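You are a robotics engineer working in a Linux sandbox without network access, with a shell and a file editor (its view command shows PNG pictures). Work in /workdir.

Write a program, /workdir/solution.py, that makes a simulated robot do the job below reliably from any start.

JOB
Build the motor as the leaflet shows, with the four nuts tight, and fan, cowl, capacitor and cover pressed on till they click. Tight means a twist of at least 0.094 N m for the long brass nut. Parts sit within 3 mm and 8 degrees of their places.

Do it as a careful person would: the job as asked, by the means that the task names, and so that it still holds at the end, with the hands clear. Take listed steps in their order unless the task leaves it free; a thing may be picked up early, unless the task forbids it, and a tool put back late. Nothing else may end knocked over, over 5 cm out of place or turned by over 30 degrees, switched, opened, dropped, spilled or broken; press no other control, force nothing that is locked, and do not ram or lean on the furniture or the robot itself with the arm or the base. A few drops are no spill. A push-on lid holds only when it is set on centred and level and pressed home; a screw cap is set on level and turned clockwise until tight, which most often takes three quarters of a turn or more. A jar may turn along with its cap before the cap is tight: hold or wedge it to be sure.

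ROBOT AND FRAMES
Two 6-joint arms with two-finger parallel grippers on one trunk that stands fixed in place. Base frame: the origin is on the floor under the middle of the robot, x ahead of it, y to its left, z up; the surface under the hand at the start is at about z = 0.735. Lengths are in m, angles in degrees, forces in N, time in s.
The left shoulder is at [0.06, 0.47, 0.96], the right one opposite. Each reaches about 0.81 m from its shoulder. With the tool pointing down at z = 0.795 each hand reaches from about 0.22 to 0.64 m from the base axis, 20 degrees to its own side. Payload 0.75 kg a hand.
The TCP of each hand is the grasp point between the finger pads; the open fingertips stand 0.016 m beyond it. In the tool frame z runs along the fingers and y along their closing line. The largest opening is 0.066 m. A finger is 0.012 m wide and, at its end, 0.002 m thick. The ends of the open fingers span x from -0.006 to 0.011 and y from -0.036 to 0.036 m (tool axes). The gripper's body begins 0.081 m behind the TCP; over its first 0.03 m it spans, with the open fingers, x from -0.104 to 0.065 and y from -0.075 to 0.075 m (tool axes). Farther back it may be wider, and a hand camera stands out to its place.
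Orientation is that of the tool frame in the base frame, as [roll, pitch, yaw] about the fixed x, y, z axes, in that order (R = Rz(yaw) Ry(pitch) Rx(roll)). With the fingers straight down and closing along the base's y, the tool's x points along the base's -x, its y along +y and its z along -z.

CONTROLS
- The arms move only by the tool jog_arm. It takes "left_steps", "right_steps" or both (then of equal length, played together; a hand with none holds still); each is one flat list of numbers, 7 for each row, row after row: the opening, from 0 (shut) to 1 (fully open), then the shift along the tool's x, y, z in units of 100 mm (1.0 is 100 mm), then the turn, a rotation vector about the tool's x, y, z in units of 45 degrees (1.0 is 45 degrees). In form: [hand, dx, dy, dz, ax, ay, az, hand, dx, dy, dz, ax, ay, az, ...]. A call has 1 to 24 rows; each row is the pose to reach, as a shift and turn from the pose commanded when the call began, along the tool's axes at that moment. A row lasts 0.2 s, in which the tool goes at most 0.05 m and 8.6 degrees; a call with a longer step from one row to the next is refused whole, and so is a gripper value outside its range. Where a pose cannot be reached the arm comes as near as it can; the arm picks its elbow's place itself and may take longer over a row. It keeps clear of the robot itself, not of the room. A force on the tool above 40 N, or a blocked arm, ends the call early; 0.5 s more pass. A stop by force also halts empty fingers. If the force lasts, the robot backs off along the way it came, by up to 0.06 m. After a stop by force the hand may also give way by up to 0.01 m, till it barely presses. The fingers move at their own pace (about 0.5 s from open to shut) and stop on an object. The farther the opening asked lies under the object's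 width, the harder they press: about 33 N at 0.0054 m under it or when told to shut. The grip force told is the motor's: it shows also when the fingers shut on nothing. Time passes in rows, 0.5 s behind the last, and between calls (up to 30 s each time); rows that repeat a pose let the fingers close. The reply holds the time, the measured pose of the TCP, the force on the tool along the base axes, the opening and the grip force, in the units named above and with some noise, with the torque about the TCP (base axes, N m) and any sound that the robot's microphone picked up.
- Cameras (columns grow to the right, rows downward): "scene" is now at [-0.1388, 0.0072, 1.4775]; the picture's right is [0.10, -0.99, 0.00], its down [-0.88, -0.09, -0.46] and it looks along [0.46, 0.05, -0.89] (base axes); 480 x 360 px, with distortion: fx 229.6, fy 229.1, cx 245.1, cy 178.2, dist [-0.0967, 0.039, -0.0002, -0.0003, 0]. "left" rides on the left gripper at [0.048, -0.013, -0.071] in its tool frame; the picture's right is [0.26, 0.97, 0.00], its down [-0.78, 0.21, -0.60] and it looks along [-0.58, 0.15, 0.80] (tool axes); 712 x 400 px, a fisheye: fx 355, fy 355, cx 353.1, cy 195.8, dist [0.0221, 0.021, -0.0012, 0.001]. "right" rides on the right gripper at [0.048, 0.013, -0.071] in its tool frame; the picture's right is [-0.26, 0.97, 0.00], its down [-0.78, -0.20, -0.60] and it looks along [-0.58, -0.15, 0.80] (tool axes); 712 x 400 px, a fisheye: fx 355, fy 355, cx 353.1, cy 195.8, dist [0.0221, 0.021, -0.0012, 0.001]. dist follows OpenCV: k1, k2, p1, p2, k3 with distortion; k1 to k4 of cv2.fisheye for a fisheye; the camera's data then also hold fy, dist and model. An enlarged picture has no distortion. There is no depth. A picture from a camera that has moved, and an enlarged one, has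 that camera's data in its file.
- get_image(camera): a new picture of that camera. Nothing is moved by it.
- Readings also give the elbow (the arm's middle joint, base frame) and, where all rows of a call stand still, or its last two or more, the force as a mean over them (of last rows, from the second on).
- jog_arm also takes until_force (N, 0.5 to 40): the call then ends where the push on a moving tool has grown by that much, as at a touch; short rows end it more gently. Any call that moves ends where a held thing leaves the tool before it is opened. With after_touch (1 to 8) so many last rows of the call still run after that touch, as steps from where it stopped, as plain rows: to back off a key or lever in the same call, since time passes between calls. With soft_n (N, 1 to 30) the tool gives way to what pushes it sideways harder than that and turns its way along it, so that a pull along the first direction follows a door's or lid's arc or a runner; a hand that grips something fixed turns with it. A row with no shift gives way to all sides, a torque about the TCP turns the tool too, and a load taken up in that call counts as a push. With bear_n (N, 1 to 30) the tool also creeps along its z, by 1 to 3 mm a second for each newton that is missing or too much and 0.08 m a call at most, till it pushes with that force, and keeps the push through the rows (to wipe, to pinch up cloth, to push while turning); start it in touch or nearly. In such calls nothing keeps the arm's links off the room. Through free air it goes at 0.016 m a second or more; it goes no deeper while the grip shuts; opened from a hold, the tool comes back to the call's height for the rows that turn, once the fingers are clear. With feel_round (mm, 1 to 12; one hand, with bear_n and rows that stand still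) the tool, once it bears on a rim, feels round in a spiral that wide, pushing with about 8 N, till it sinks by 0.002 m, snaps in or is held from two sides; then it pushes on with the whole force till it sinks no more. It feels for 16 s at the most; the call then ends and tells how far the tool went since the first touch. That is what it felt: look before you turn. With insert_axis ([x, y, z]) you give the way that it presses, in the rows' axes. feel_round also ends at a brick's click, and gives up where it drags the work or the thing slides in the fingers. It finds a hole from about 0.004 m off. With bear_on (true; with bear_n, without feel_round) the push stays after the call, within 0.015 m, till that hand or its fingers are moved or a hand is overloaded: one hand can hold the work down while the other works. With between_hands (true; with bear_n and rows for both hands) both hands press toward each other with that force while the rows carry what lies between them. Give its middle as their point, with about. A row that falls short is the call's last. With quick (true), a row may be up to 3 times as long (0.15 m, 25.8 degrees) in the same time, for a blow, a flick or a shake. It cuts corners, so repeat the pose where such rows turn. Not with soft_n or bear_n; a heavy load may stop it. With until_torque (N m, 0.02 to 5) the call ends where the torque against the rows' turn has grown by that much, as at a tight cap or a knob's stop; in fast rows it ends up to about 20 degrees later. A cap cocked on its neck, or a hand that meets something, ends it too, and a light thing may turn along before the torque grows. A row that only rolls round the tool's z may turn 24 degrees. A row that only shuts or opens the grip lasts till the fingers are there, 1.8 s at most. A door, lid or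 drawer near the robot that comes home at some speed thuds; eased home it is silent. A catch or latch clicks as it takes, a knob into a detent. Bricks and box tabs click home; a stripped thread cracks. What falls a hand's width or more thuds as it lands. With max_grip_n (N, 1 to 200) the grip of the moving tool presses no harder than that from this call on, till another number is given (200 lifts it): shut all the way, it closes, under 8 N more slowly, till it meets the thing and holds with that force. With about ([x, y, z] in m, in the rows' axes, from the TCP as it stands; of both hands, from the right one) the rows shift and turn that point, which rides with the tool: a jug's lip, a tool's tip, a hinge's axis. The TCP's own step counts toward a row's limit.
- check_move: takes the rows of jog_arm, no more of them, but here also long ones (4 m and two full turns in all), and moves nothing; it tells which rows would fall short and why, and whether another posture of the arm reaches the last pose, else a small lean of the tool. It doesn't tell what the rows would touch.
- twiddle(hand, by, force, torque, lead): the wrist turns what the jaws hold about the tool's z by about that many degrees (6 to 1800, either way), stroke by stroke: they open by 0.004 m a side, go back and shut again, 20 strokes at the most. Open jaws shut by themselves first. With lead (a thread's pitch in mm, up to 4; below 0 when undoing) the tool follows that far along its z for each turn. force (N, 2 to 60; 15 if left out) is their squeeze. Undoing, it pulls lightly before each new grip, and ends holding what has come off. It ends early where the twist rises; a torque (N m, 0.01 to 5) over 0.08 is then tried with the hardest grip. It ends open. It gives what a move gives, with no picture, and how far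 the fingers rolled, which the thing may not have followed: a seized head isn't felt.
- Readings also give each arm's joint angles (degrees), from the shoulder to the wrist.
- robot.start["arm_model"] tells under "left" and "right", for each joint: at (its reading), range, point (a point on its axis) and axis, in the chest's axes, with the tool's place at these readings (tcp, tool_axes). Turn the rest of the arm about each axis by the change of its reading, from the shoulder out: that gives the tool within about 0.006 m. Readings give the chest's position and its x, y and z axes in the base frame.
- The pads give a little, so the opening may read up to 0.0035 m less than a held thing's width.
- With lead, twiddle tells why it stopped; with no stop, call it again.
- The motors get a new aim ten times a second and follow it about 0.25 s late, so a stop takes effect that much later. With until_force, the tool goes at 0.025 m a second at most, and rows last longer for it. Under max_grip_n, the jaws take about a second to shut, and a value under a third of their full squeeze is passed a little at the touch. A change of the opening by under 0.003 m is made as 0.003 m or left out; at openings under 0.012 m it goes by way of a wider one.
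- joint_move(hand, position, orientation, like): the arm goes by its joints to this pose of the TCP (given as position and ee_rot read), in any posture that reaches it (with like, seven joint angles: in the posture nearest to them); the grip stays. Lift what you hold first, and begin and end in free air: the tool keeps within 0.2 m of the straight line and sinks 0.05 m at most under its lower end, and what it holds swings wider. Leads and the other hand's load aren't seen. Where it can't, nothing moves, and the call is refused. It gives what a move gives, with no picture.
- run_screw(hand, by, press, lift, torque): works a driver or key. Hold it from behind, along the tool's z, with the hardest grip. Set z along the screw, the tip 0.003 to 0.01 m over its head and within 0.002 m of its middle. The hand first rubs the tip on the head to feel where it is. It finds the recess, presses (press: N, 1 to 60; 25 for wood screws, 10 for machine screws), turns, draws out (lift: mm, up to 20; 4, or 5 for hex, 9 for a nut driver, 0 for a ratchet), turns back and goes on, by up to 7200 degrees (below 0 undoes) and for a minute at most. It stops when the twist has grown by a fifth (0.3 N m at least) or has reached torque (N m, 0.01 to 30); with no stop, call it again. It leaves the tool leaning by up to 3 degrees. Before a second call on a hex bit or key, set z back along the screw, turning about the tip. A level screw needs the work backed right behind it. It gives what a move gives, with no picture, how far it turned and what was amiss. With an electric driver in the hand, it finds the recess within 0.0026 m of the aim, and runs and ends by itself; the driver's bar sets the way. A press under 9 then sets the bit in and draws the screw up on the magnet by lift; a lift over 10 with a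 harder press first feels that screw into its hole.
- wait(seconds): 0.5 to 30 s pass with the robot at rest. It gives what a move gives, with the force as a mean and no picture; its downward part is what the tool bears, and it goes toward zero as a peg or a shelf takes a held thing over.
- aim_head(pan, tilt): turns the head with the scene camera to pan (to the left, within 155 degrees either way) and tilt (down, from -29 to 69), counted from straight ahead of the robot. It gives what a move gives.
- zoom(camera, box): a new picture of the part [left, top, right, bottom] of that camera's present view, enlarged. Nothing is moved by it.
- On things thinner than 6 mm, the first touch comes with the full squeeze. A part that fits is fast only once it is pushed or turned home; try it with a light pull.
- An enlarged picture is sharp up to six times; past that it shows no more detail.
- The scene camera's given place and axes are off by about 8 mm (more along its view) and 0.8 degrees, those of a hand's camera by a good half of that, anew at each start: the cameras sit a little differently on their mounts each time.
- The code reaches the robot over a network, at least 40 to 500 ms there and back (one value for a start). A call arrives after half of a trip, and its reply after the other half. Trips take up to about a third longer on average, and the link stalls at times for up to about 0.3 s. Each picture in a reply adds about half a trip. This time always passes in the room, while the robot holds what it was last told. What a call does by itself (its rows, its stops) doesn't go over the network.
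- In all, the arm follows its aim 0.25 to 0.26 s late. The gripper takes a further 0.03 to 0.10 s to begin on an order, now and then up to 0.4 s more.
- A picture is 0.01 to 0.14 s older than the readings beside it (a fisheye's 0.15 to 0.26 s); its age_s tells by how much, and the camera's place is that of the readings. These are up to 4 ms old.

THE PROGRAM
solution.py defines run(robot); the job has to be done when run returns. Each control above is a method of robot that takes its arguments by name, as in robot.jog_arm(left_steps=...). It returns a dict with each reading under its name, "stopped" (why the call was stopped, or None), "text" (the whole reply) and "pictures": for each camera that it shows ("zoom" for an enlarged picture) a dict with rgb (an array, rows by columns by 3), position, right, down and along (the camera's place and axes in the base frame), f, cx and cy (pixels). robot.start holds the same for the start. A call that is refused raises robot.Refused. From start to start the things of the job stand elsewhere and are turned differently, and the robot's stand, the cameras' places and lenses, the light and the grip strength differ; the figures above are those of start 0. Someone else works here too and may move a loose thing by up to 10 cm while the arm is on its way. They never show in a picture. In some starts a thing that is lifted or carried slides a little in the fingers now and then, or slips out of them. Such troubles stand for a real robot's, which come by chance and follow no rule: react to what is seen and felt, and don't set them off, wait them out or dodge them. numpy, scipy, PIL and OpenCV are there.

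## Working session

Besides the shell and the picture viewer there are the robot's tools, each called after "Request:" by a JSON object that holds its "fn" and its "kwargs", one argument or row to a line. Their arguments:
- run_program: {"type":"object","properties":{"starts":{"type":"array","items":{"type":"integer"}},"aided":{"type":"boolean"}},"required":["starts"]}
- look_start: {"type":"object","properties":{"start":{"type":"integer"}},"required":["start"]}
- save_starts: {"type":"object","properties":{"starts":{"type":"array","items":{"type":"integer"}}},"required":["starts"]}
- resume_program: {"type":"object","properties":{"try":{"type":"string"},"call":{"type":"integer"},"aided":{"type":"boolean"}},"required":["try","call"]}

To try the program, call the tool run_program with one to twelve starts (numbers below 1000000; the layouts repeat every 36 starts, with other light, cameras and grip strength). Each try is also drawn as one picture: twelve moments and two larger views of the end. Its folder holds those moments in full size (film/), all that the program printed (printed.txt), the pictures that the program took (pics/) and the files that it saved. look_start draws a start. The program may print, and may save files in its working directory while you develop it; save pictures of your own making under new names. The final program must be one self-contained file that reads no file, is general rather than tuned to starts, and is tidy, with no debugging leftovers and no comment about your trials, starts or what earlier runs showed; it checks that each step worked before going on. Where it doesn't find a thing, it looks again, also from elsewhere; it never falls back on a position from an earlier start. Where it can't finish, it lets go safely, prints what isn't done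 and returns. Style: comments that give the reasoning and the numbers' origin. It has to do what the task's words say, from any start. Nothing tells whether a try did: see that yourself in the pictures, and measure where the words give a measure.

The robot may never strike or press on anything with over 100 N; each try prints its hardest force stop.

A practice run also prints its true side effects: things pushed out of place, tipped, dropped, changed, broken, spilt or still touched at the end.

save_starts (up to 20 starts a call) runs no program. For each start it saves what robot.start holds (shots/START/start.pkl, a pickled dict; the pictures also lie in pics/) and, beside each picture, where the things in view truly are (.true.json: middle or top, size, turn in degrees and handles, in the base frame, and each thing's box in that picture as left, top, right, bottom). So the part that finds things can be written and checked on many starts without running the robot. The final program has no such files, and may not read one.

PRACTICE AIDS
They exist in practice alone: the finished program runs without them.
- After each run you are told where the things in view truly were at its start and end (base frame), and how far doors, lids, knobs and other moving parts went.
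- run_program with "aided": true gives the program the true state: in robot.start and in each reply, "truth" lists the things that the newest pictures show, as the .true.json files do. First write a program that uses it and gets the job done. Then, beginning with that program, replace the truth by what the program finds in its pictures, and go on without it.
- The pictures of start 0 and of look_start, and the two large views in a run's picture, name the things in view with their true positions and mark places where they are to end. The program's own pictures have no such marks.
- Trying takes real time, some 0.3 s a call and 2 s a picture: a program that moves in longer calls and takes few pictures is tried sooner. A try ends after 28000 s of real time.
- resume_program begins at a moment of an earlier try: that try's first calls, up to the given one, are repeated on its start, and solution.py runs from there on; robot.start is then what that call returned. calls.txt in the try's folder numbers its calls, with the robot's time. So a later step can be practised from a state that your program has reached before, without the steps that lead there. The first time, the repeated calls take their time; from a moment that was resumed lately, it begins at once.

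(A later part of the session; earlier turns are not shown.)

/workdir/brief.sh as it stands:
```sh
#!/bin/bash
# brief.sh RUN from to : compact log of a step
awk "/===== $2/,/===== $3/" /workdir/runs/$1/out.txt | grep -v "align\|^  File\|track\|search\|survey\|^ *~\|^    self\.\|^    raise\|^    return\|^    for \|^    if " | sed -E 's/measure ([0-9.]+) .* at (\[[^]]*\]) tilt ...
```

View /workdir/tmp/m.png

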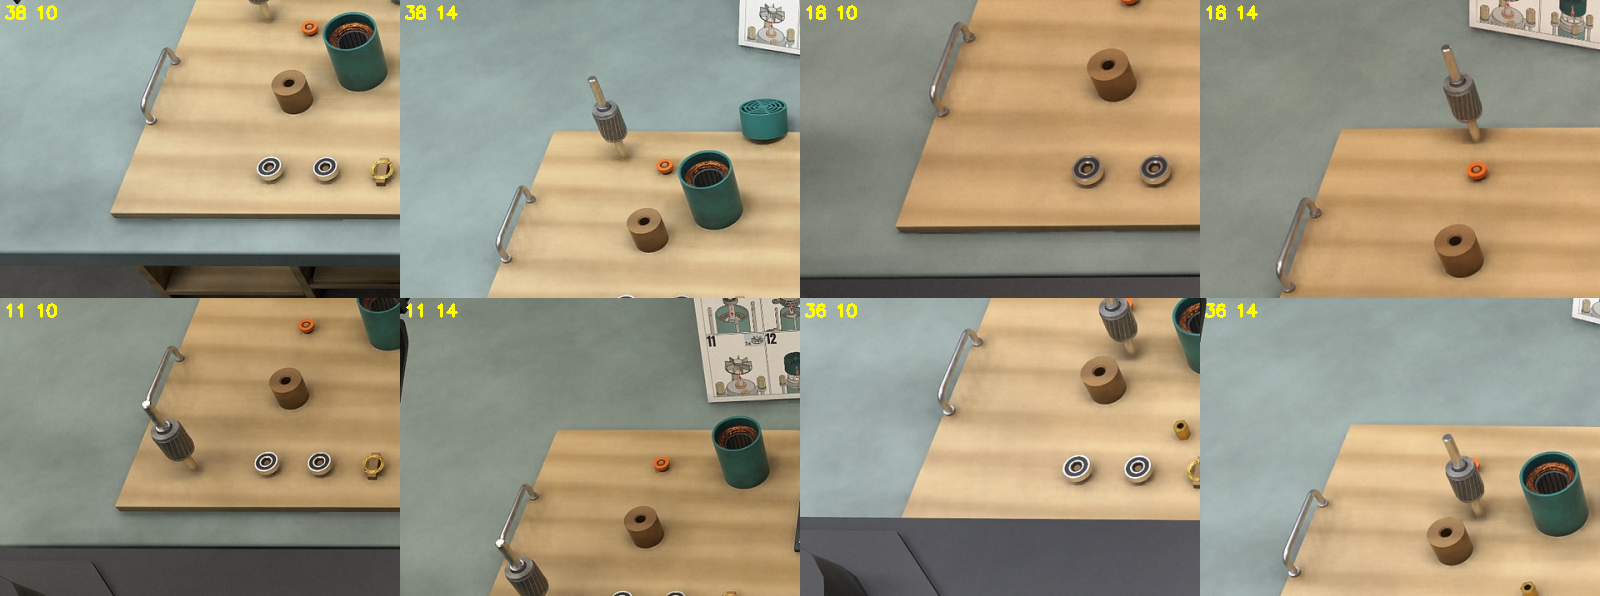

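```bash
cd /workdir && for s in 36 37 38 39 40 41 43 9 11; do echo "--- $s: $(grep -E '^  t=|thud|pop' runs/019_start$s/out.txt | sed -E "s/the //g; s/ +/ /g; s/! jog_arm \{'heard': '([a-z]*)'.*/\1/" | cut -c1-50 | tr '\n' '|' | cut -c1-900)"; done; for s in 36 37 39 40; do ./brief.sh 019_start$s "slinger" "cover" | grep -v "^plan\|^t=\|FAILED" | cut -c1-520; done
```

```text
--- 36:  t=409 no bearing is to be seen| t=519 left arm was stopped: out of reach| t=530 left arm was stopped: out of reach| t=541 left arm was stopped: out of reach| t=996 right arm was stopped: stopped in row 21 (r| t=1013 left arm was stopped: out of reach| t=1024 left arm was stopped: out of reach| t=1035 left arm was stopped: out of reach| t=1039 no slinger ring is to be seen| t=1046 left arm was stopped: out of reach| t=1056 left arm was stopped: out of reach| t=1067 left arm was stopped: out of reach|
--- 37:  t=3129 capacitor is stuck short of its place| t=3159 fingers missed capacitor| t=3255 capacitor has not stayed in its place| t=3266 capacitor is not where it was|
--- 38:  t=219 no bearing is to be seen| t=336 fingers missed bearing| t=402 no bearing is to be seen| t=468 no bearing is to be seen| thud| thud| t=1340 washer has not stayed in its place| t=1454 fingers missed washer| t=1574 fingers missed washer| t=1664 fingers missed washer| t=3235 no slinger ring is to be seen| t=3290 no slinger ring is to be seen| t=3331 no slinger ring is to be seen| t=3401 no slinger ring is to be seen| t=3602 fan is stuck short of its place| t=3683 fingers missed fan|
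--- 39:  t=432 no bearing is to be seen| t=1601 nut is not where it was| t=1684 nut is not where it was| t=1791 nut is not where it was| t=1875 nut is not where it was| t=1881 no slinger ring is to be seen| t=1968 no slinger ring is to be seen| t=2043 no slinger ring is to be seen| t=2135 no slinger ring is to be seen|
--- 40:  t=228 fingers missed bearing| t=299 no bearing is to be seen| t=605 fingers missed bearing| t=684 no bearing is to be seen| t=748 no bearing is to be seen| t=814 no bearing is to be seen| t=916 washer has shifted in fingers| t=931 washer has shifted in fingers| thud| t=1893 nut does not go in| t=2036 nut does not go in| t=2259 nut does not go in| t=2400 nut does not go in| t=2429 no slinger ring is to be seen| t=2485 no slinger ring is to be seen| t=2537 no slinger ring is to be seen| t=2596 no slinger ring is to be seen|
--- 41:  t=364 fingers missed bearing| t=518 bearing is not where it was| t=671 fingers missed bearing| t=854 fingers missed bearing| t=1291 no bearing is to be seen| t=1529 something is in right hand's way| t=1820 bearing has not stayed in its place| t=1934 no bearing is to be seen| t=2280 something is in left hand's way| t=2426 washer is not where it was| t=2552 no washer is to be had| t=2694 washer is not where it was| t=3013 nut has shifted in fingers| t=3201 nut does not go in| t=3534 nut does not go in|
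--- 43:  t=255 no bearing is to be seen| t=348 no bearing is to be seen| t=418 no bearing is to be seen| t=512 no bearing is to be seen| t=522 stator is not where it was| t=1288 bearing has not stayed in its place| t=1415 bearing is not where it was| t=1550 bearing is not where it was| t=1649 bearing is not where it was| t=2073 washer has not stayed in its place| t=2236 washer has slipped out of fingers| thud| thud| t=2828 washer has not stayed in its place| t=3223 fingers missed washer| t=3436 no washer is to be had|
--- 9:  t=215 no bearing is to be seen| t=381 fingers missed bearing| t=728 no bearing is to be seen| t=859 fingers missed bearing| t=960 no bearing is to be seen| t=1080 no bearing is to be seen| thud| t=1475 washer has not stayed in its place| t=1629 fingers missed washer| t=1940 bearing is not where it was| t=2060 no washer is to be seen| t=2184 washer has slipped out of fingers| t=2273 no washer is to be had| t=2729 nut has shifted in fingers| t=2902 nut does not go in| t=3064 nut has shifted in fingers| t=3240 nut does not go in| t=3270 no slinger ring is to be seen| t=3334 no slinger ring is to be seen| t=3405 no slinger ring is to be seen| t=3474 no slinger ring is to be seen|
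--- 11:  t=262 no bearing is to be seen| t=363 no bearing is to be seen| t=462 no bearing is to be seen| t=570 no bearing is to be seen| t=1217 bearing has not stayed in its place| t=1636 top end shield has shifted in fingers| t=2141 washer is stuck short of its place| t=2280 something is in left hand's way| t=2488 washer is stuck short of its place| t=2673 fingers missed washer| thud| t=2713 nut has slipped out of fingers| t=3152 nut has shifted in fingers| t=3212 nut has shifted in fingers| t=3413 nut has shifted in fingers| t=3420 nut has shifted in fingers| t=3456 no slinger ring is to be seen| t=3544 no slinger ring is to be seen| t=3674 no slinger ring is to be seen|
===== slinger ring t=1039 call 576
carry fan right lean 25 head 60 cost 0.0|m 0.6 [ -1.3 1.1 172.4] 0.2|m 0.6 [ 0.4 0.0 146.5] 0.1|sink [ 0.5 -0.1 140.8] s0.3 F-0.6 -1.3 1.4|sink [ 0.3 -0.2 137.0] s-0.5 F0.3 1.1 0.6|m 0.6 [ -0.2 -0.2 134.2] 0.1
touch t=1118 fan left lean 5 head -53 cost 0.0|sink [ 1.2 -0.6 135.5 ] s3.5 F1.1 -0.7 7.4|press 6 [1.4 0.0 2.0] [0.6, -0.8, 10.8]|press 12 [0.6 1.1 1.8] [-1.6, 1.9, 14.5]|! jog_arm {'heard': 'snap'}|press 18 [1.1 0.5 0.7] [1.9, -3.1, 20.3]|===== cowl t=1154 call 656
carry cowl right lean 25 head 60 cost 0.0|m 0.7 [ -2.7 -0.4 175.5] 0.6|m 0.8 [ -0.4 0.3 149.2] 0.3|sink [ 0.2 0.5 143.5] s0.3 F0.3 0.8 1.1|sink [ 0.3 0.1 137.3] s-0.2 F0.0 0.2 1.3|sink [ -0.1 -0.1 131.3 ] s-0.0 F0.8 0.7 -0.2|sink [ 0.1 -0.3 125.8] s0.5 F0.9 1.0 1.4|sink [ 0.4 0.2 121.4] s0.9 F-0.1 0.4 2.2|m 0.8 [ 0.3 0.0 121.0] 0.1
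touch t=1201 cowl left lean 5 head -53 cost 0.0|sink [ 1.0 -0.1 120.9 ] s2.4 F0.2 1.1 5.9|sink [ 1.2 -0.4 120.7 ] s5.0 F1.3 0.0 10.6|press 6 [0.7 0.1 1.0] [-2.2, 2.4, 6.8]|press 12 [0.7 0.2 0.9] [0.2, 0.5, 14.9]|! jog_arm {'heard': 'snap'}|press 18 [ 0.5 0.1 -0.1] [1.2, -1.1, 21.3]|===== cover t=1236 call 705|
===== slinger ring t=2391 call 1192
carry slinger ring left lean 20 head -39 cost 0.0|m 0.8 [ 0.8 -1. 175.5 ] 0.2|m 0.8 [ 0.6 0.0 146.6] 0.1|sink [ 1.2 -0.2 141.6] s1.0 F0.7 -1.1 2.3|sink [ 0.7 -0.6 136.8] s1.2 F0.0 0.8 3.5|sink [ 0.4 -0.4 129.2] s-1.6 F-0.1 -0.2 2.4|sink [ 0.8 -0.5 128.0] s1.1 F-1.1 0.7 2.3|sink [ 1. -0.7 127.5] s2.6 F-0.2 0.3 4.9|m 0.9 [ 0.2 -0.0 127.5] 0.4|===== fan t=2457 call 1233
carry fan right lean 40 head 51 cost 0.0|m 0.5 [ 0.2 0.0 171.7] 0.2|m 0.5 [ 0.2 0.0 171.7] 0.2|m 0.5 [ 0.2 -0.1 146.6] 0.3|m 0.5 [ 0.2 -0.1 146.6] 0.3|sink [ -0.4 0.4 140.8 ] s0.1 F-0.2 1.5 1.9|sink [ 0.5 1.1 140.9] s3.4 F0.6 0.8 4.3|sink [ 1.3 1.8 140.4] s6.3 F-0.6 -0.6 6.0|m 0.6 [ 0.0 0.0 134.2] 0.1
touch t=2519 fan left lean 20 head -47 cost 0.6|sink [ 1.8 -1.2 135.1] s2.6 F1.6 -1.2 6.8|sink [ 2.1 -1.6 134.9] s5.8 F1.2 -1.0 9.5|press 6 [ 1.2 -0.9 1.8] [-2.7, 2.5, 6.7]|press 12 [ 0.9 -0.5 1.6] [-1.6, 1.2, 12.3]|press 18 [0.4 0.0 1.5] [0.4, 0.2, 17.0]|! jog_arm {'heard': 'snap'}|press 24 [0.2 0.3 0.6] [0.8, -1.4, 22.7]|===== cowl t=2558 call 1288
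carry cowl left lean 20 head -47 cost 0.0|m 0.8 [ 2.2 3.1 177.4] 0.3|m 0.8 [ 0.2 0.1 150.2] 0.3|sink [ 0.4 -0.0 144.0] s-0.2 F-0.7 -0.7 0.8|sink [ 0.2 -0.3 138.8] s0.8 F-0.1 0.1 1.1|sink [ 0.3 -0.1 132.7] s-0.1 F0.7 -0.1 0.8|sink [ 0.1 0.0 126.5] s-0.2 F0.3 -0.3 0.7|sink [ 0.4 -0.1 121.0] s0.5 F0.7 -0.3 5.9|m 0.7 [ 0.5 0.1 120.9] 0.3
touch t=2611 cowl left lean 25 head -39 cost 0.7|sink [ 0.6 0.0 120.8] s1.2 F0.0 0.0 3.1|sink [ 1.3 -0.5 120.6] s2.5 F-1.3 -0.7 5.4|sink [ 2.1 -1.5 120.4] s4.8 F-0.7 1.1 8.5|press 6 [ 1.8 -1.0 0.7] [0.2, 0.5, 9.0]|press 12 [ 1.6 -0.7 0.6] [0.4, -2.0, 13.4]|press 18 [ 1.5 -0.6 0.5] [0.9, -0.5, 18.2]|! jog_arm {'heard': 'snap'}|press 24 [ 1.4 -0.5 -0.4] [4.5, -5.3, 24.4]|===== cover t=2639 call 1341|
===== slinger ring t=1881 call 959
carry fan right lean 45 head 59 cost 0.0|m 0.6 [ 0.0 -1.4 170. ] 0.5|m 0.6 [ 0.2 0.1 146.3] 0.4|sink [ 0.4 -0.7 141.0] s0.7 F0.0 1.5 1.8|sink [ 0.7 -0.6 138.1] s0.6 F0.7 1.4 1.6|m 0.6 [ 0.4 -0.0 134.1] 0.1
touch t=2217 fan left lean 0 head -45 cost 0.0|sink [ 0.6 -1.2 135.1] s3.4 F1.7 -0.7 9.0|press 6 [ 0.6 -1.3 1.7] [0.1, 1.1, 12.3]|press 12 [ 0.7 -1.3 1.6 ] [-0.5, 0.1, 19.2]|! jog_arm {'heard': 'snap'}|press 18 [ 0.4 -1.2 0.4] [-1.2, 1.2, 22.1]|===== cowl t=2258 call 1127
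carry cowl right lean 40 head 53 cost 0.5|m 0.8 [ -0.6 -1.6 173.4] 0.2|m 0.8 [ 0.0 0.3 150.0] 0.2|sink [ -0.8 -0.1 144.5] s0.5 F1.4 0.6 1.9|sink [ -0.5 0.6 138.4] s-0.1 F-0.4 0.9 1.0|sink [ -0.9 -0.0 132.0] s-0.4 F0.4 0.3 0.5|sink [ -0.3 0.3 125.9] s-0.1 F0.1 0.4 1.0|sink [ -0.4 -0.0 121.1] s0.6 F0.0 1.2 0.9|m 0.8 [ -0.1 -0.1 120.8] 0.5
touch t=2312 cowl left lean 5 head -44 cost 0.0|sink [ 0.4 -1.1 120.7] s2.6 F1.3 -1.3 9.4|sink [ 0.6 -1.2 120.6] s5.1 F1.1 -1.0 10.4|press 6 [ 0.5 -0.9 0.9] [-0.5, 1.8, 11.4]|press 12 [ 0.6 -0.9 0.7] [0.5, 0.1, 18.1]|! jog_arm {'heard': 'snap'}|press 18 [ 0.4 -0.3 -0.1] [1.2, -1.0, 24.0]|===== cover t=2346 call 1180|
===== slinger ring t=2429 call 1500
carry fan left lean 40 head -37 cost 0.0|m 0.4 [ -3.3 2.7 165.5] 2.9|m 0.4 [ -3.6 3.1 165.6] 4.3|m 0.4 [ 0.8 -1.2 145.4] 2.9|m 0.5 [ 0.9 -1.2 145.3] 3.2|m 0.5 [ -1.5 -0.4 145.9] 1.0|m 0.5 [ -1.5 -0.4 145.9] 0.9|m 0.6 [ 0.4 -0.4 147.7] 0.3|sink [ 0.7 -0.4 141.2] s-0.5 F0.6 -0.3 1.7|sink [ 1.1 -0.4 138.0] s0.5 F0.0 -0.2 0.6|m 0.5 [ 0.4 -0.5 134.3] 0.5
touch t=2682 fan left lean 40 head -40 cost 1.8|sink [ 1.7 0.6 134.7] s1.9 F0.0 0.5 2.3|sink [ 2.0 0.1 134.5] s2.9 F-1.4 2.2 5.3|sink [ 2.2 -0.4 134.3] s5.6 F-0.4 2.5 6.6|press 6 [ 2.6 -0.2 0.9] [-0.2, 1.4, 9.6]|press 12 [ 3.1 -0.1 0.6] [-2.2, 3.3, 15.4]|! jog_arm {'heard': 'snap'}|press 18 [ 2.8 0.6 -0.3] [-1.2, 0.9, 19.1]|===== cowl t=2712 call 1662
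carry cowl right lean 40 head 42 cost 0.0|m 0.5 [ -3.2 3.7 174.3] 0.7|m 0.5 [ -3.2 3.7 174.3] 0.7|m 0.5 [ -0.3 -0.4 150.0] 0.5|m 0.5 [ -0.3 -0.4 150.0] 0.4|sink [ -0. -1. 144.3] s0.3 F-0.1 0.7 0.9|sink [ 0.9 -0.5 137.9 ] s-0.4 F1.1 0.5 0.3|sink [ 0.0 -1.3 130.9] s-0.9 F1.6 1.0 1.0|sink [ 0.7 -0.9 126.2] s1.3 F0.8 0.7 0.8|sink [ 0.2 -0.5 121.3 ] s0.8 F0.0 0.6 0.4|m 0.4 [ -0. -0.7 119.6] 1.4
touch t=2767 cowl right lean 45 head 44 cost 2.3|sink [ -0.1 0.3 120.2] s0.5 F-0.1 -0.5 1.5|sink [ 0.5 1.0 120.0] s1.9 F1.2 0.0 3.8|sink [ 1.1 1.3 120.2] s4.1 F0.9 1.1 3.6|sink [ 1.6 1.8 120.1] s6.1 F1.0 1.2 4.5|sink [ 2.3 2.2 120.2] s8.1 F0.6 0.9 5.2|press 6 [1.6 2.1 0.3] [-1.5, -0.4, 7.8]|press 12 [1.9 1.7 0.2] [-0.2, -1.2, 14.4]|press 18 [1.8 1.6 0.1] [0.4, 0.2, 20.4]|! jog_arm {'heard': 'snap'}|press 24 [ 1.3 1.2 -0.7] [-0.6, 0.5, 24.4]|===== cover t=2793 call 1718|
```

```bash
cd /workdir && ls && cp -r src src_v6 && wc -l src/* && cat build.py
```

```text
an1.py
an10.py
an11.py
an2.py
an3.py
an4.py
an5.py
an6.py
an7.py
an8.py
an9.py
ba0.py
ba1.py
base1.py
boxfit.py
brief.sh
build.py
ci.py
dev.py
devlog.py
ed.py
ef.py
exp1.py
exp10.py
exp11.py
exp2.py
exp3.py
exp4.py
exp5.py
exp6.py
exp7.py
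exp8.py
exp9.py
fing.py
jl.py
kerr.py
kfit.py
kfit2.py
kin.py
lib0.py
mock.py
mont.py
parts1.py
pics
plant.py
plant2.py
plant3.py
pr.sh
prof.py
replay.py
runs
sagfit.py
setup0.py
shots
showv.py
solution.py
src
src_v1
src_v2
src_v3
src_v4
src_v5
st2.py
start0
stiff.py
surv.py
tmp
tr.py
trk.py
wstat.py
   128 src/m1_geom.py
   291 src/m2_vision.py
   180 src/m3_shapes.py
   305 src/m4_arm.py
   588 src/m5_plan.py
   207 src/m6_find.py
    92 src/m7_setup.py
   229 src/m8_look.py
   351 src/m9_a_fit.py
   143 src/m9_b_job.py
  2514 total
"""python3 build.py [exp.py ...] [RUN:checkpoint]: concatenates src modules (+ dev logging, an experiment, a saved state) into solution.py"""
import glob,sys,pickle,re
t='\n\n\n'.join(open(f).read().strip('\n') for f in sorted(glob.glob('/workdir/src/m[0-9]_*.py')))+'\n'
if len(sys.argv)>1:
    t+='\n\n'+open('/workdir/devlog.py').read()+'\nSTATE=None\n'
    for f in sys.argv[1:]:
        if ':' in f:
            run,name=f.split(':'); d=glob.glob(f'/workdir/runs/{run}*')[-1]; log,notes=pickle.load(open(d+'/log.pkl','rb'))
            i,_,k=[n for n in notes if n[1]=='checkpoint' and n[2]['name']==name][-1]
            L=[l for l in open(d+'/calls.txt') if re.match(r'\s*\d',l)]; off=len(L)-(len(log)-1)
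            print(d.split('/')[-1],'log index',i,'time',log[i][2]['time_s'],'->',L[i+off-1][:100].strip())
            t+=f"\nSTATE={k['state']!r}\n"
        elif '=' in f: t+='\n'+f+'\n'
        else: t+='\n\n'+open(f).read()
open('/workdir/solution.py','w').write(t); compile(t,'s','exec'); print(len(t.split('\n')),'lines')
```

```bash
cd /workdir && cat src/m1_geom.py src/m4_arm.py
```

```text
import copy
import itertools
import re

import cv2
import numpy as np
from scipy.spatial.transform import Rotation

MM = 0.001
DEG = np.pi / 180
UP = np.array([0.0, 0.0, 1.0])


# ---------------------------------------------------------------- poses

def rot_x(a):
    c, s = np.cos(a), np.sin(a)
    return np.array([[1, 0, 0], [0, c, -s], [0, s, c]])


def rot_y(a):
    c, s = np.cos(a), np.sin(a)
    return np.array([[c, 0, s], [0, 1, 0], [-s, 0, c]])


def rot_z(a):
    c, s = np.cos(a), np.sin(a)
    return np.array([[c, -s, 0], [s, c, 0], [0, 0, 1]])


def rot(vector):
    return cv2.Rodrigues(np.asarray(vector, float))[0]


def rot_vector(R):
    return Rotation.from_matrix(R).as_rotvec()


def unit(v):
    v = np.asarray(v, float)
    return v / np.maximum(np.linalg.norm(v, axis=-1, keepdims=True), 1e-12)


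def wrap(angle, period=2 * np.pi):
    return (angle + period / 2) % period - period / 2


def pose(p=(0, 0, 0), R=None):
    T = np.eye(4)
    T[:3, 3] = p
    if R is not None:
        T[:3, :3] = R
    return T


def inverse(T):
    return pose(-T[:3, :3].T @ T[:3, 3], T[:3, :3].T)


def apply(T, points):
    return np.asarray(points, float) @ T[:3, :3].T + T[:3, 3]


def shifted(T, by):
    return pose(T[:3, 3] + by, T[:3, :3])


def nudged(T, step):
    """T shifted by step[:3] and turned about its own origin by step[3:], both in the outer axes."""
    return pose(T[:3, 3] + step[:3], rot(step[3:]) @ T[:3, :3])


def difference(A, B):
    """The step that nudges B into A."""
    return np.r_[A[:3, 3] - B[:3, 3], rot_vector(A[:3, :3] @ B[:3, :3].T)]


def blend(A, B, share):
    return nudged(A, share * difference(B, A))


def tilt_of(T):
    return np.arccos(np.clip(T[2, 2], -1, 1))


def yaw_of(T):
    return np.arctan2(T[1, 0] - T[0, 1], T[0, 0] + T[1, 1])


def tool_axes(heading, lean, over=False):
    """The tool leaning from straight down toward `heading`, its closing line level.

    With `over` it is rolled by half a turn, so that the hand camera looks from above.
    """
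    return rot_z(heading) @ rot_y(np.pi - lean) @ rot_z(np.pi * over)


# ---------------------------------------------------------------- the arm's kinematics
# Lengths as robot.start["arm_model"] gives them. The upper arm has a sideways offset, hence CRANK.

UPPER_ARM, FOREARM, WRIST_TO_TCP, CRANK = 0.30585, 0.300, 0.1997, 11.227 * DEG
SHOULDER = {"left": np.array([0.06, 0.47, 0.96]), "right": np.array([0.06, -0.47, 0.96])}


def forward(side, q):
    upper, fore = q[1] + CRANK, q[1] + q[2]
    wrist = SHOULDER[side] + rot_z(q[0]) @ [UPPER_ARM * np.sin(upper) + FOREARM * np.sin(fore), 0,
                                            UPPER_ARM * np.cos(upper) + FOREARM * np.cos(fore)]
    R = rot_z(q[0]) @ rot_y(fore) @ rot_z(q[3]) @ rot_y(q[4]) @ rot_z(q[5])
    return pose(wrist + WRIST_TO_TCP * R[:, 2], R)


def joints_for(side, T, beyond=0.0):
    """The elbow-up joint angles for a tool pose, or None where the arm is too short (by more than `beyond`)."""
    w = T[:3, 3] - WRIST_TO_TCP * T[:3, 2] - SHOULDER[side]
    if np.linalg.norm(w) > UPPER_ARM + FOREARM + beyond:
        return None
    c = np.clip((w @ w - UPPER_ARM ** 2 - FOREARM ** 2) / (2 * UPPER_ARM * FOREARM), -1, 1)
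    bend, waist = np.arccos(c), np.arctan2(w[1], w[0])
    upper = np.arctan2(np.hypot(w[0], w[1]), w[2]) - np.arctan2(FOREARM * np.sin(bend), UPPER_ARM + FOREARM * c)
    M = (rot_z(waist) @ rot_y(upper + bend)).T @ T[:3, :3]
    return np.array([waist, upper - CRANK, bend + CRANK, np.arctan2(M[1, 2], M[0, 2]),
                     np.arccos(np.clip(M[2, 2], -1, 1)), np.arctan2(M[2, 1], -M[2, 0])])


def jacobian(side, q):
    T = forward(side, q)
    return np.column_stack([difference(forward(side, q + d), T) / 1e-5 for d in 1e-5 * np.eye(6)])
# ---------------------------------------------------------------- the arms
# All poses from here on are in the bench frame: origin on the motor's axis at the tray's top, axes
# along the motor base's edges.

class Trouble(Exception):
    """A step did not go as planned."""


class Link:
    """The robot, with its latest readings."""

    def __init__(self, robot):
        self.robot, self.readings = robot, robot.start
        self.clicked = False  # a push fit has been heard to go home, and not to come apart since

    def call(self, control, **arguments):
        try:
            reply = getattr(self.robot, control)(**arguments)
        except self.robot.Refused as refusal:
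            raise Trouble(f"{control} was refused: {refusal}") from refusal
        if "left_position" in reply:
            self.readings = reply
        heard = reply.get("heard", "")
        self.clicked = "pop" not in heard and (self.clicked or "snap" in heard or "click" in heard)
        odd = {k: v for k, v in reply.items() if k not in self.robot.start and k != "truth" and not any(w in k for w in ("allow a turn", "it has an f", "mean force", "taken", "stops so far"))}  # DEV
        if odd: print("   !", control, odd)  # DEV
        return reply

    def picture(self, camera, box=None):
        if box is None:
            return self.call("get_image", camera=camera)["pictures"][camera]
        return self.call("zoom", camera=camera, box=[int(round(x)) for x in box])["pictures"]["zoom"]


class Geometry:
    """Where a hand truly is for given joint readings.

    The readings are off by a constant for each joint; besides, the arm's foot and the fingers sit a
    little beside their nominal places. These 18 numbers are fitted to views of the motor base.
    """

    SPREAD = np.r_[[3 * DEG] * 6, [15 * MM] * 3, 0.6 * DEG, 0.6 * DEG, 2 * DEG, [1 * MM] * 3, [0.4 * DEG] * 3]

    def __init__(self, side, stand):
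        self.side, self.stand, self.fixes = side, stand, []
        self._set(np.zeros(18))

    def _set(self, numbers):
        self.numbers, shoulder = numbers, pose(SHOULDER[self.side])
        self.foot = self.stand @ nudged(shoulder, numbers[6:12]) @ inverse(shoulder)
        self.tip = nudged(np.eye(4), numbers[12:])

    def tool(self, q):
        return self.foot @ forward(self.side, q + self.numbers[:6]) @ self.tip

    def joints(self, T):
        q = joints_for(self.side, inverse(self.foot) @ T @ inverse(self.tip))
        return None if q is None else q - self.numbers[:6]

    def add_fix(self, q, T):
        """Refit with one more observation: the tool was at T when the joints read q."""
        self.fixes.append((q, T))
        weight = np.ones(len(self.fixes))

        def misses(numbers):
            self._set(numbers)
            # A fix is good to about 0.2 mm and 0.06 degrees.
            return np.array([difference(self.tool(a), b) for a, b in self.fixes]) / np.repeat([0.2 * MM, 0.06 * DEG], 3)

        numbers = self.numbers
        for round_ in range(4):
            now = misses(numbers)
            if round_ > 1 and len(self.fixes) > 3:
                weight = 1 / (1 + (now ** 2).mean(1) / 4)
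            J = np.stack([(misses(numbers + d) - now) / 1e-6 for d in 1e-6 * np.eye(18)], -1) * weight[:, None, None]
            J, now = J.reshape(-1, 18), (now * weight[:, None]).ravel()
            numbers = numbers - np.linalg.solve(J.T @ J + np.diag(self.SPREAD ** -2), J.T @ now + numbers / self.SPREAD ** 2)
        self._set(numbers)


class Arm:
    """One arm, moved in terms of its joints, because that is where its friction acts."""

    # A joint stays put until its command is this far ahead (half the dead band, measured by reversing it).
    PLAY = np.array([0.30, 0.72, 0.42, 0.08, 0.09, 0.22]) * DEG
    STIFFNESS = np.array([43, 140, 170, 60, 70, 10])  # N m per radian
    FIRMNESS = np.array([43, 270, 230, 90, 100, 13])
    RANGE = np.array([[-174, -103, 14, -174, 0, -174], [174, 69.9, 177, 174, 125, 174]]) * DEG
    JAWS = 0.066

    def __init__(self, link, side):
        self.link, self.side, self.geometry = link, side, None
        self.aim, self.way, self.opening = self.q, np.zeros(6), 1.0
        self.in_step = False  # whether `aim` is exactly what the robot was last told
        self.offset = np.zeros(3)  # what the last fine approach had to add to its command
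        self.lens = View(link.robot.start["pictures"][side])
        self.given_eye = inverse(self.read) @ self.lens.given
        self.eye = self.given_eye  # the camera's true pose in the tool frame
        self.load, self.plan = None, None  # the part in the fingers, and what is to be done with it
        self.held, self.gripped = None, 0.0  # its pose in the tool frame, and the jaws' width on it

    def reading(self, name):
        return self.link.readings[f"{self.side}_{name}"]

    @property
    def read(self):
        return pose(self.reading("position"), Rotation.from_euler("xyz", self.reading("ee_rot"), degrees=True).as_matrix())

    @property
    def q(self):
        return joints_for(self.side, self.read, np.inf)

    @property
    def tool(self):
        return self.geometry.tool(self.q)

    @property
    def width(self):
        return self.reading("gripper_width")

    @property
    def borne(self):
        """The upward force on the tool."""
        return self.reading("contact_force")[2]

    def sag(self, q, weight=None):
        """The middle of each joint's dead band: how far gravity pulls it from its command (fitted to readings)."""
        weight = (self.load.kind.weight if self.load else 0) if weight is None else weight
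        upper, fore = np.sin(q[1] + CRANK), np.sin(q[1] + q[2])
        J, R = jacobian(self.side, q), forward(self.side, q)[:3, :3]
        hand, housing = (-np.cross(J[3:].T, R[:, k])[:, 2] for k in (2, 0))
        own = (np.array([0, 0.97 * upper + 0.52 * fore, 0.62 * fore, 0, 0, 0])
               + hand * [0, 0.07, 0.13, 0.31, 0.35, 0] + housing * [0, 0, 0, -0.12, 0, 0.53])
        return own * DEG - weight * J[2] / self.STIFFNESS

    def jump(self, q):
        """Go to joint angles by the robot's own move, after which the command is known exactly."""
        T = forward(self.side, q)
        self.link.call("joint_move", hand=self.side, position=T[:3, 3].tolist(), like=list(self.reading("joint angles")),
                       orientation=Rotation.from_matrix(T[:3, :3]).as_euler("xyz", degrees=True).tolist())
        self.aim, self.in_step = q, True

    def drive(self, aims, openings=None, **options):
        """Command the joints through `aims`, a row or more each."""
        path, jaws = [self.aim], [self.opening]
        for aim, opening in zip(np.clip(aims, *self.RANGE), openings or [self.opening] * len(aims)):
            step = difference(forward(self.side, aim), forward(self.side, path[-1]))
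            parts = 1 + int(max(np.linalg.norm(step[:3]) / 0.046, np.linalg.norm(step[3:]) / (8.4 * DEG)))
            path += list(np.linspace(path[-1], aim, parts + 1)[1:])
            jaws += [opening] * parts
        while len(path) > 1:
            back = inverse(forward(self.side, path[0]))
            steps = [difference(back @ forward(self.side, aim), np.eye(4)) for aim in path[1:25]]
            rows = [float(x) for opening, step in zip(jaws[1:], steps) for x in (opening, *step[:3] / 0.1, *step[3:] / (45 * DEG))]
            reply = self.link.call("jog_arm", **{self.side + "_steps": rows}, **options)
            stop = reply["stopped"]
            if not stop and "out of reach" in reply["text"]:
                self.in_step = False
                stop = "out of reach" if np.abs(self.q - path[len(steps)]).max() > 4 * DEG else None
            if stop:
                # The command is now the pose at the stop, from which the arm has sagged till friction held it.
                sag = self.sag(self.q)
                self.aim, self.way, self.in_step = self.q - sag + np.clip(sag, -self.PLAY, self.PLAY), np.zeros(6), False
                if "left the tool" not in stop:
                    raise Trouble(f"the {self.side} arm was stopped: {stop}")
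                # This is also said of a part that only slid, or that settles after it was let go: the jaws will tell.
                row = min([int(number) for number in re.findall(r"row (\d+)", stop)] + [len(steps)])
                return self.drive(path[row:], jaws[row:], **options)
            path, jaws = path[len(steps):], jaws[len(steps):]
            self.aim, self.opening = path[0], jaws[0]
            if self.load and self.width < 0.6 * self.gripped - 0.4 * MM:
                self.lose_load()

    def lose_load(self):
        part, self.load = self.load, None
        part.pose = pose((self.tool @ self.held)[:3, 3] * [1, 1, 0])
        raise Trouble(f"the {part.kind.name} has slipped out of the fingers")

    def aims_for(self, path, before=None):
        """Commands that lead each joint by its play in the direction that it is to go."""
        aims, before = [], self.q if before is None else before
        for q in path:
            self.way = np.where(np.abs(q - before) > 0.008 * DEG, np.sign(q - before), self.way)
            aims.append(q - self.sag(q) + self.PLAY * self.way)
            before = q
        return aims

    def follow(self, path, hold=0):
        """Move along a list of joint angles."""
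        aims = self.aims_for(path)
        self.drive(aims + aims[-1:] * hold)

    def posture(self, T):
        """Joint angles for T; a pose just beyond the arm's reach is drawn in a little."""
        inward = unit(apply(self.geometry.foot, SHOULDER[self.side]) - apply(T, [0, 0, -WRIST_TO_TCP]))
        for nearer in np.arange(0, 13, 2) * MM:
            q = self.geometry.joints(shifted(T, nearer * inward))
            if q is not None and q[2] > 19 * DEG:
                return q
        raise Trouble(f"out of the {self.side} arm's reach")

    def swing(self, q, hold=0):
        """Go to joint angles `q`, slowly at both ends, so that the arm neither flings its load nor overshoots."""
        start = self.q
        poses = [forward(self.side, a) for a in np.linspace(start, q, 6)]
        steps = np.array([difference(a, b) for a, b in zip(poses[1:], poses)])
        rows = 2 + int(1.3 * max(np.linalg.norm(steps[:, :3], axis=1).sum() / 0.046,
                                 np.linalg.norm(steps[:, 3:], axis=1).sum() / (8.2 * DEG)))
        self.follow([start + (q - start) * share for share in eased(rows)], hold)

    def glide(self, T, step=15 * MM, hold=0):
        """Go to T along a straight line, in rows of about `step` metres."""
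        start = self.tool
        way = difference(T, start)
        rows = 1 + int(max(np.linalg.norm(way[:3]) / step, np.linalg.norm(way[3:]) / (5 * DEG)))
        self.follow([self.posture(blend(start, T, share)) for share in eased(rows)], hold)

    def run_along(self, T, way, stations):
        """Pass through T shifted by each of `stations` (mm) along `way`; the first is where the hand is meant to be now."""
        path = [self.posture(shifted(T, self.offset + station * MM * way)) for station in stations]
        # A joint that hardly moves gets little lead, or it would be pulled along.
        self.way = np.tanh((path[-1] - path[0]) / abs(stations[-1] - stations[0]) / (0.006 * DEG))
        self.drive([q - self.sag(q) + self.PLAY * self.way for q in path[1:]])

    def close_in(self, T, point, way=UP, within=0.6 * MM, depth_counts=0.0):
        """Bring `point` (tool frame) to where it is with the tool at T, coming from the direction `way`.

        Small corrections from rest drown in the joints' friction. So the hand comes on a slight slant that keeps
        every big joint going one way, learns its offset on the first half, and starts over if it ends too far off.
        """
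        target = apply(T, point)
        aside = np.cross(UP, unit((target - apply(self.geometry.foot, SHOULDER[self.side])) * [1, 1, 0]))
        across = unit(np.cross(aside, way))
        slants = [way + 0.11 * (aside * (1 if (apply(self.tool, point) - target) @ aside > 0 else -1) + k * across) for k in (0, 1, -1)]
        end, starts = self.posture(T), [self.posture(shifted(T, 12 * MM * slant)) for slant in slants]
        slant = slants[np.argmax([min(2 * abs(q - end)[1], abs(q - end)[2], 0.9 * DEG) for q in starts])]
        self.offset = np.zeros(3)
        for attempt in range(4):
            self.glide(shifted(T, self.offset + 26 * MM * slant), 10 * MM)
            self.run_along(T, slant, (26, 22.5, 19.5, 17, 15, 14))
            first = apply(self.tool, point) - target - 14 * MM * slant
            if attempt == 0:
                self.offset -= 0.6 * first
            self.run_along(T, slant, (14, 11, 8.5, 6, 4, 2.3, 1, 0))
            miss = apply(self.tool, point) - target
            self.link.robot.note("close_in", first=first, miss=miss, axes=np.array([aside, across, way]), slant=slant, q=self.q, side=self.side, attempt=attempt, offset=self.offset.copy())  # DEV
            if miss @ way > 7 * MM:
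                self.glide(shifted(T, 26 * MM * slant), 10 * MM)
                raise Trouble(f"something is in the {self.side} hand's way")
            if np.linalg.norm(miss - (1 - depth_counts) * (miss @ way) * way) < within * (1 + attempt / 3):
                return
            self.offset -= 0.5 * miss

    def bear(self, point, force):
        """Command the joints so far past their angles that `point` (tool frame) presses down with `force` newtons."""
        q = self.q
        J, lever = jacobian(self.side, q), forward(self.side, q)[:3, :3] @ point
        torque = -force * (J[2] + np.cross(J[3:].T, lever)[:, 2])
        self.way = np.clip(torque / self.FIRMNESS / self.PLAY, -1, 1)
        aim = q - self.sag(q, 0) + torque / self.FIRMNESS + self.PLAY * self.way
        self.drive(list(np.linspace(self.aim, aim, 4)[1:]) + [aim])

    def set_jaws(self, width, **options):
        self.drive([self.aim], [float(np.clip(width / self.JAWS, 0, 1))], **options)

    def look(self, at=None, size=0.05):
        """A picture from the hand camera: all of it, or an enlarged square of `size` metres about a point."""
        box = None
        if at is not None:
            lens, (height, width) = self.lens, self.lens.rgb.shape[:2]
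            lens.camera = self.tool @ self.eye
            half = float(np.clip(size * lens.pixels_per_metre(at) / 2, width / 12, height / 2 - 1))
            middle = np.clip(lens.project(at)[0], half, [width - half, height - half])
            box = [*(middle - half), *(middle + half)]
        view = View(self.link.picture(self.side, box))
        view.q = joints_for(self.side, view.given @ inverse(self.given_eye), np.inf)
        view.tool = self.geometry.tool(view.q)
        view.camera = view.tool @ self.eye
        view.blockers = [(hand_solids(self.width), view.tool)]
        return view

    def find_fingers(self):
        """Measure how the camera sits on the hand, from the fingers' outlines at two openings; returns whether they showed."""
        self.link.call("wait", seconds=0.5)
        items = []
        for width in (self.JAWS, 0.6 * self.JAWS):
            self.set_jaws(width)
            self.link.call("wait", seconds=0.5)
            view = View(self.link.picture(self.side, [180, 40, 530, 390]))
            view.camera = self.given_eye = inverse(self.read) @ view.given
            items.append((view, fingers(self.width)))
        self.set_jaws(self.JAWS)
        for view, _ in items:
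            view.camera = self.given_eye
        guesses = [pose(self.given_eye[:3, 2] * depth * MM) for depth in range(-12, 13, 2)]
        T, _ = seek(*items[0], guesses, 12 * MM, 0.5 * MM, level=False)
        T, agree = fit(items, T, np.repeat([10 * MM, 0.4 * DEG], 3), np.array([2, 1.5, 1, 0.6, 0.4, 0.4]) * MM, np.eye(4))
        self.eye = inverse(T) @ self.given_eye
        return agree > 0.7


def eased(rows):
    """Shares of a way for each of so many rows: a slow start and a slow end."""
    t = np.arange(1, rows + 1) / rows
    return t - 0.3 * np.sin(2 * np.pi * t) / (2 * np.pi) - 0.25 * np.sin(4 * np.pi * t) / (4 * np.pi)
```

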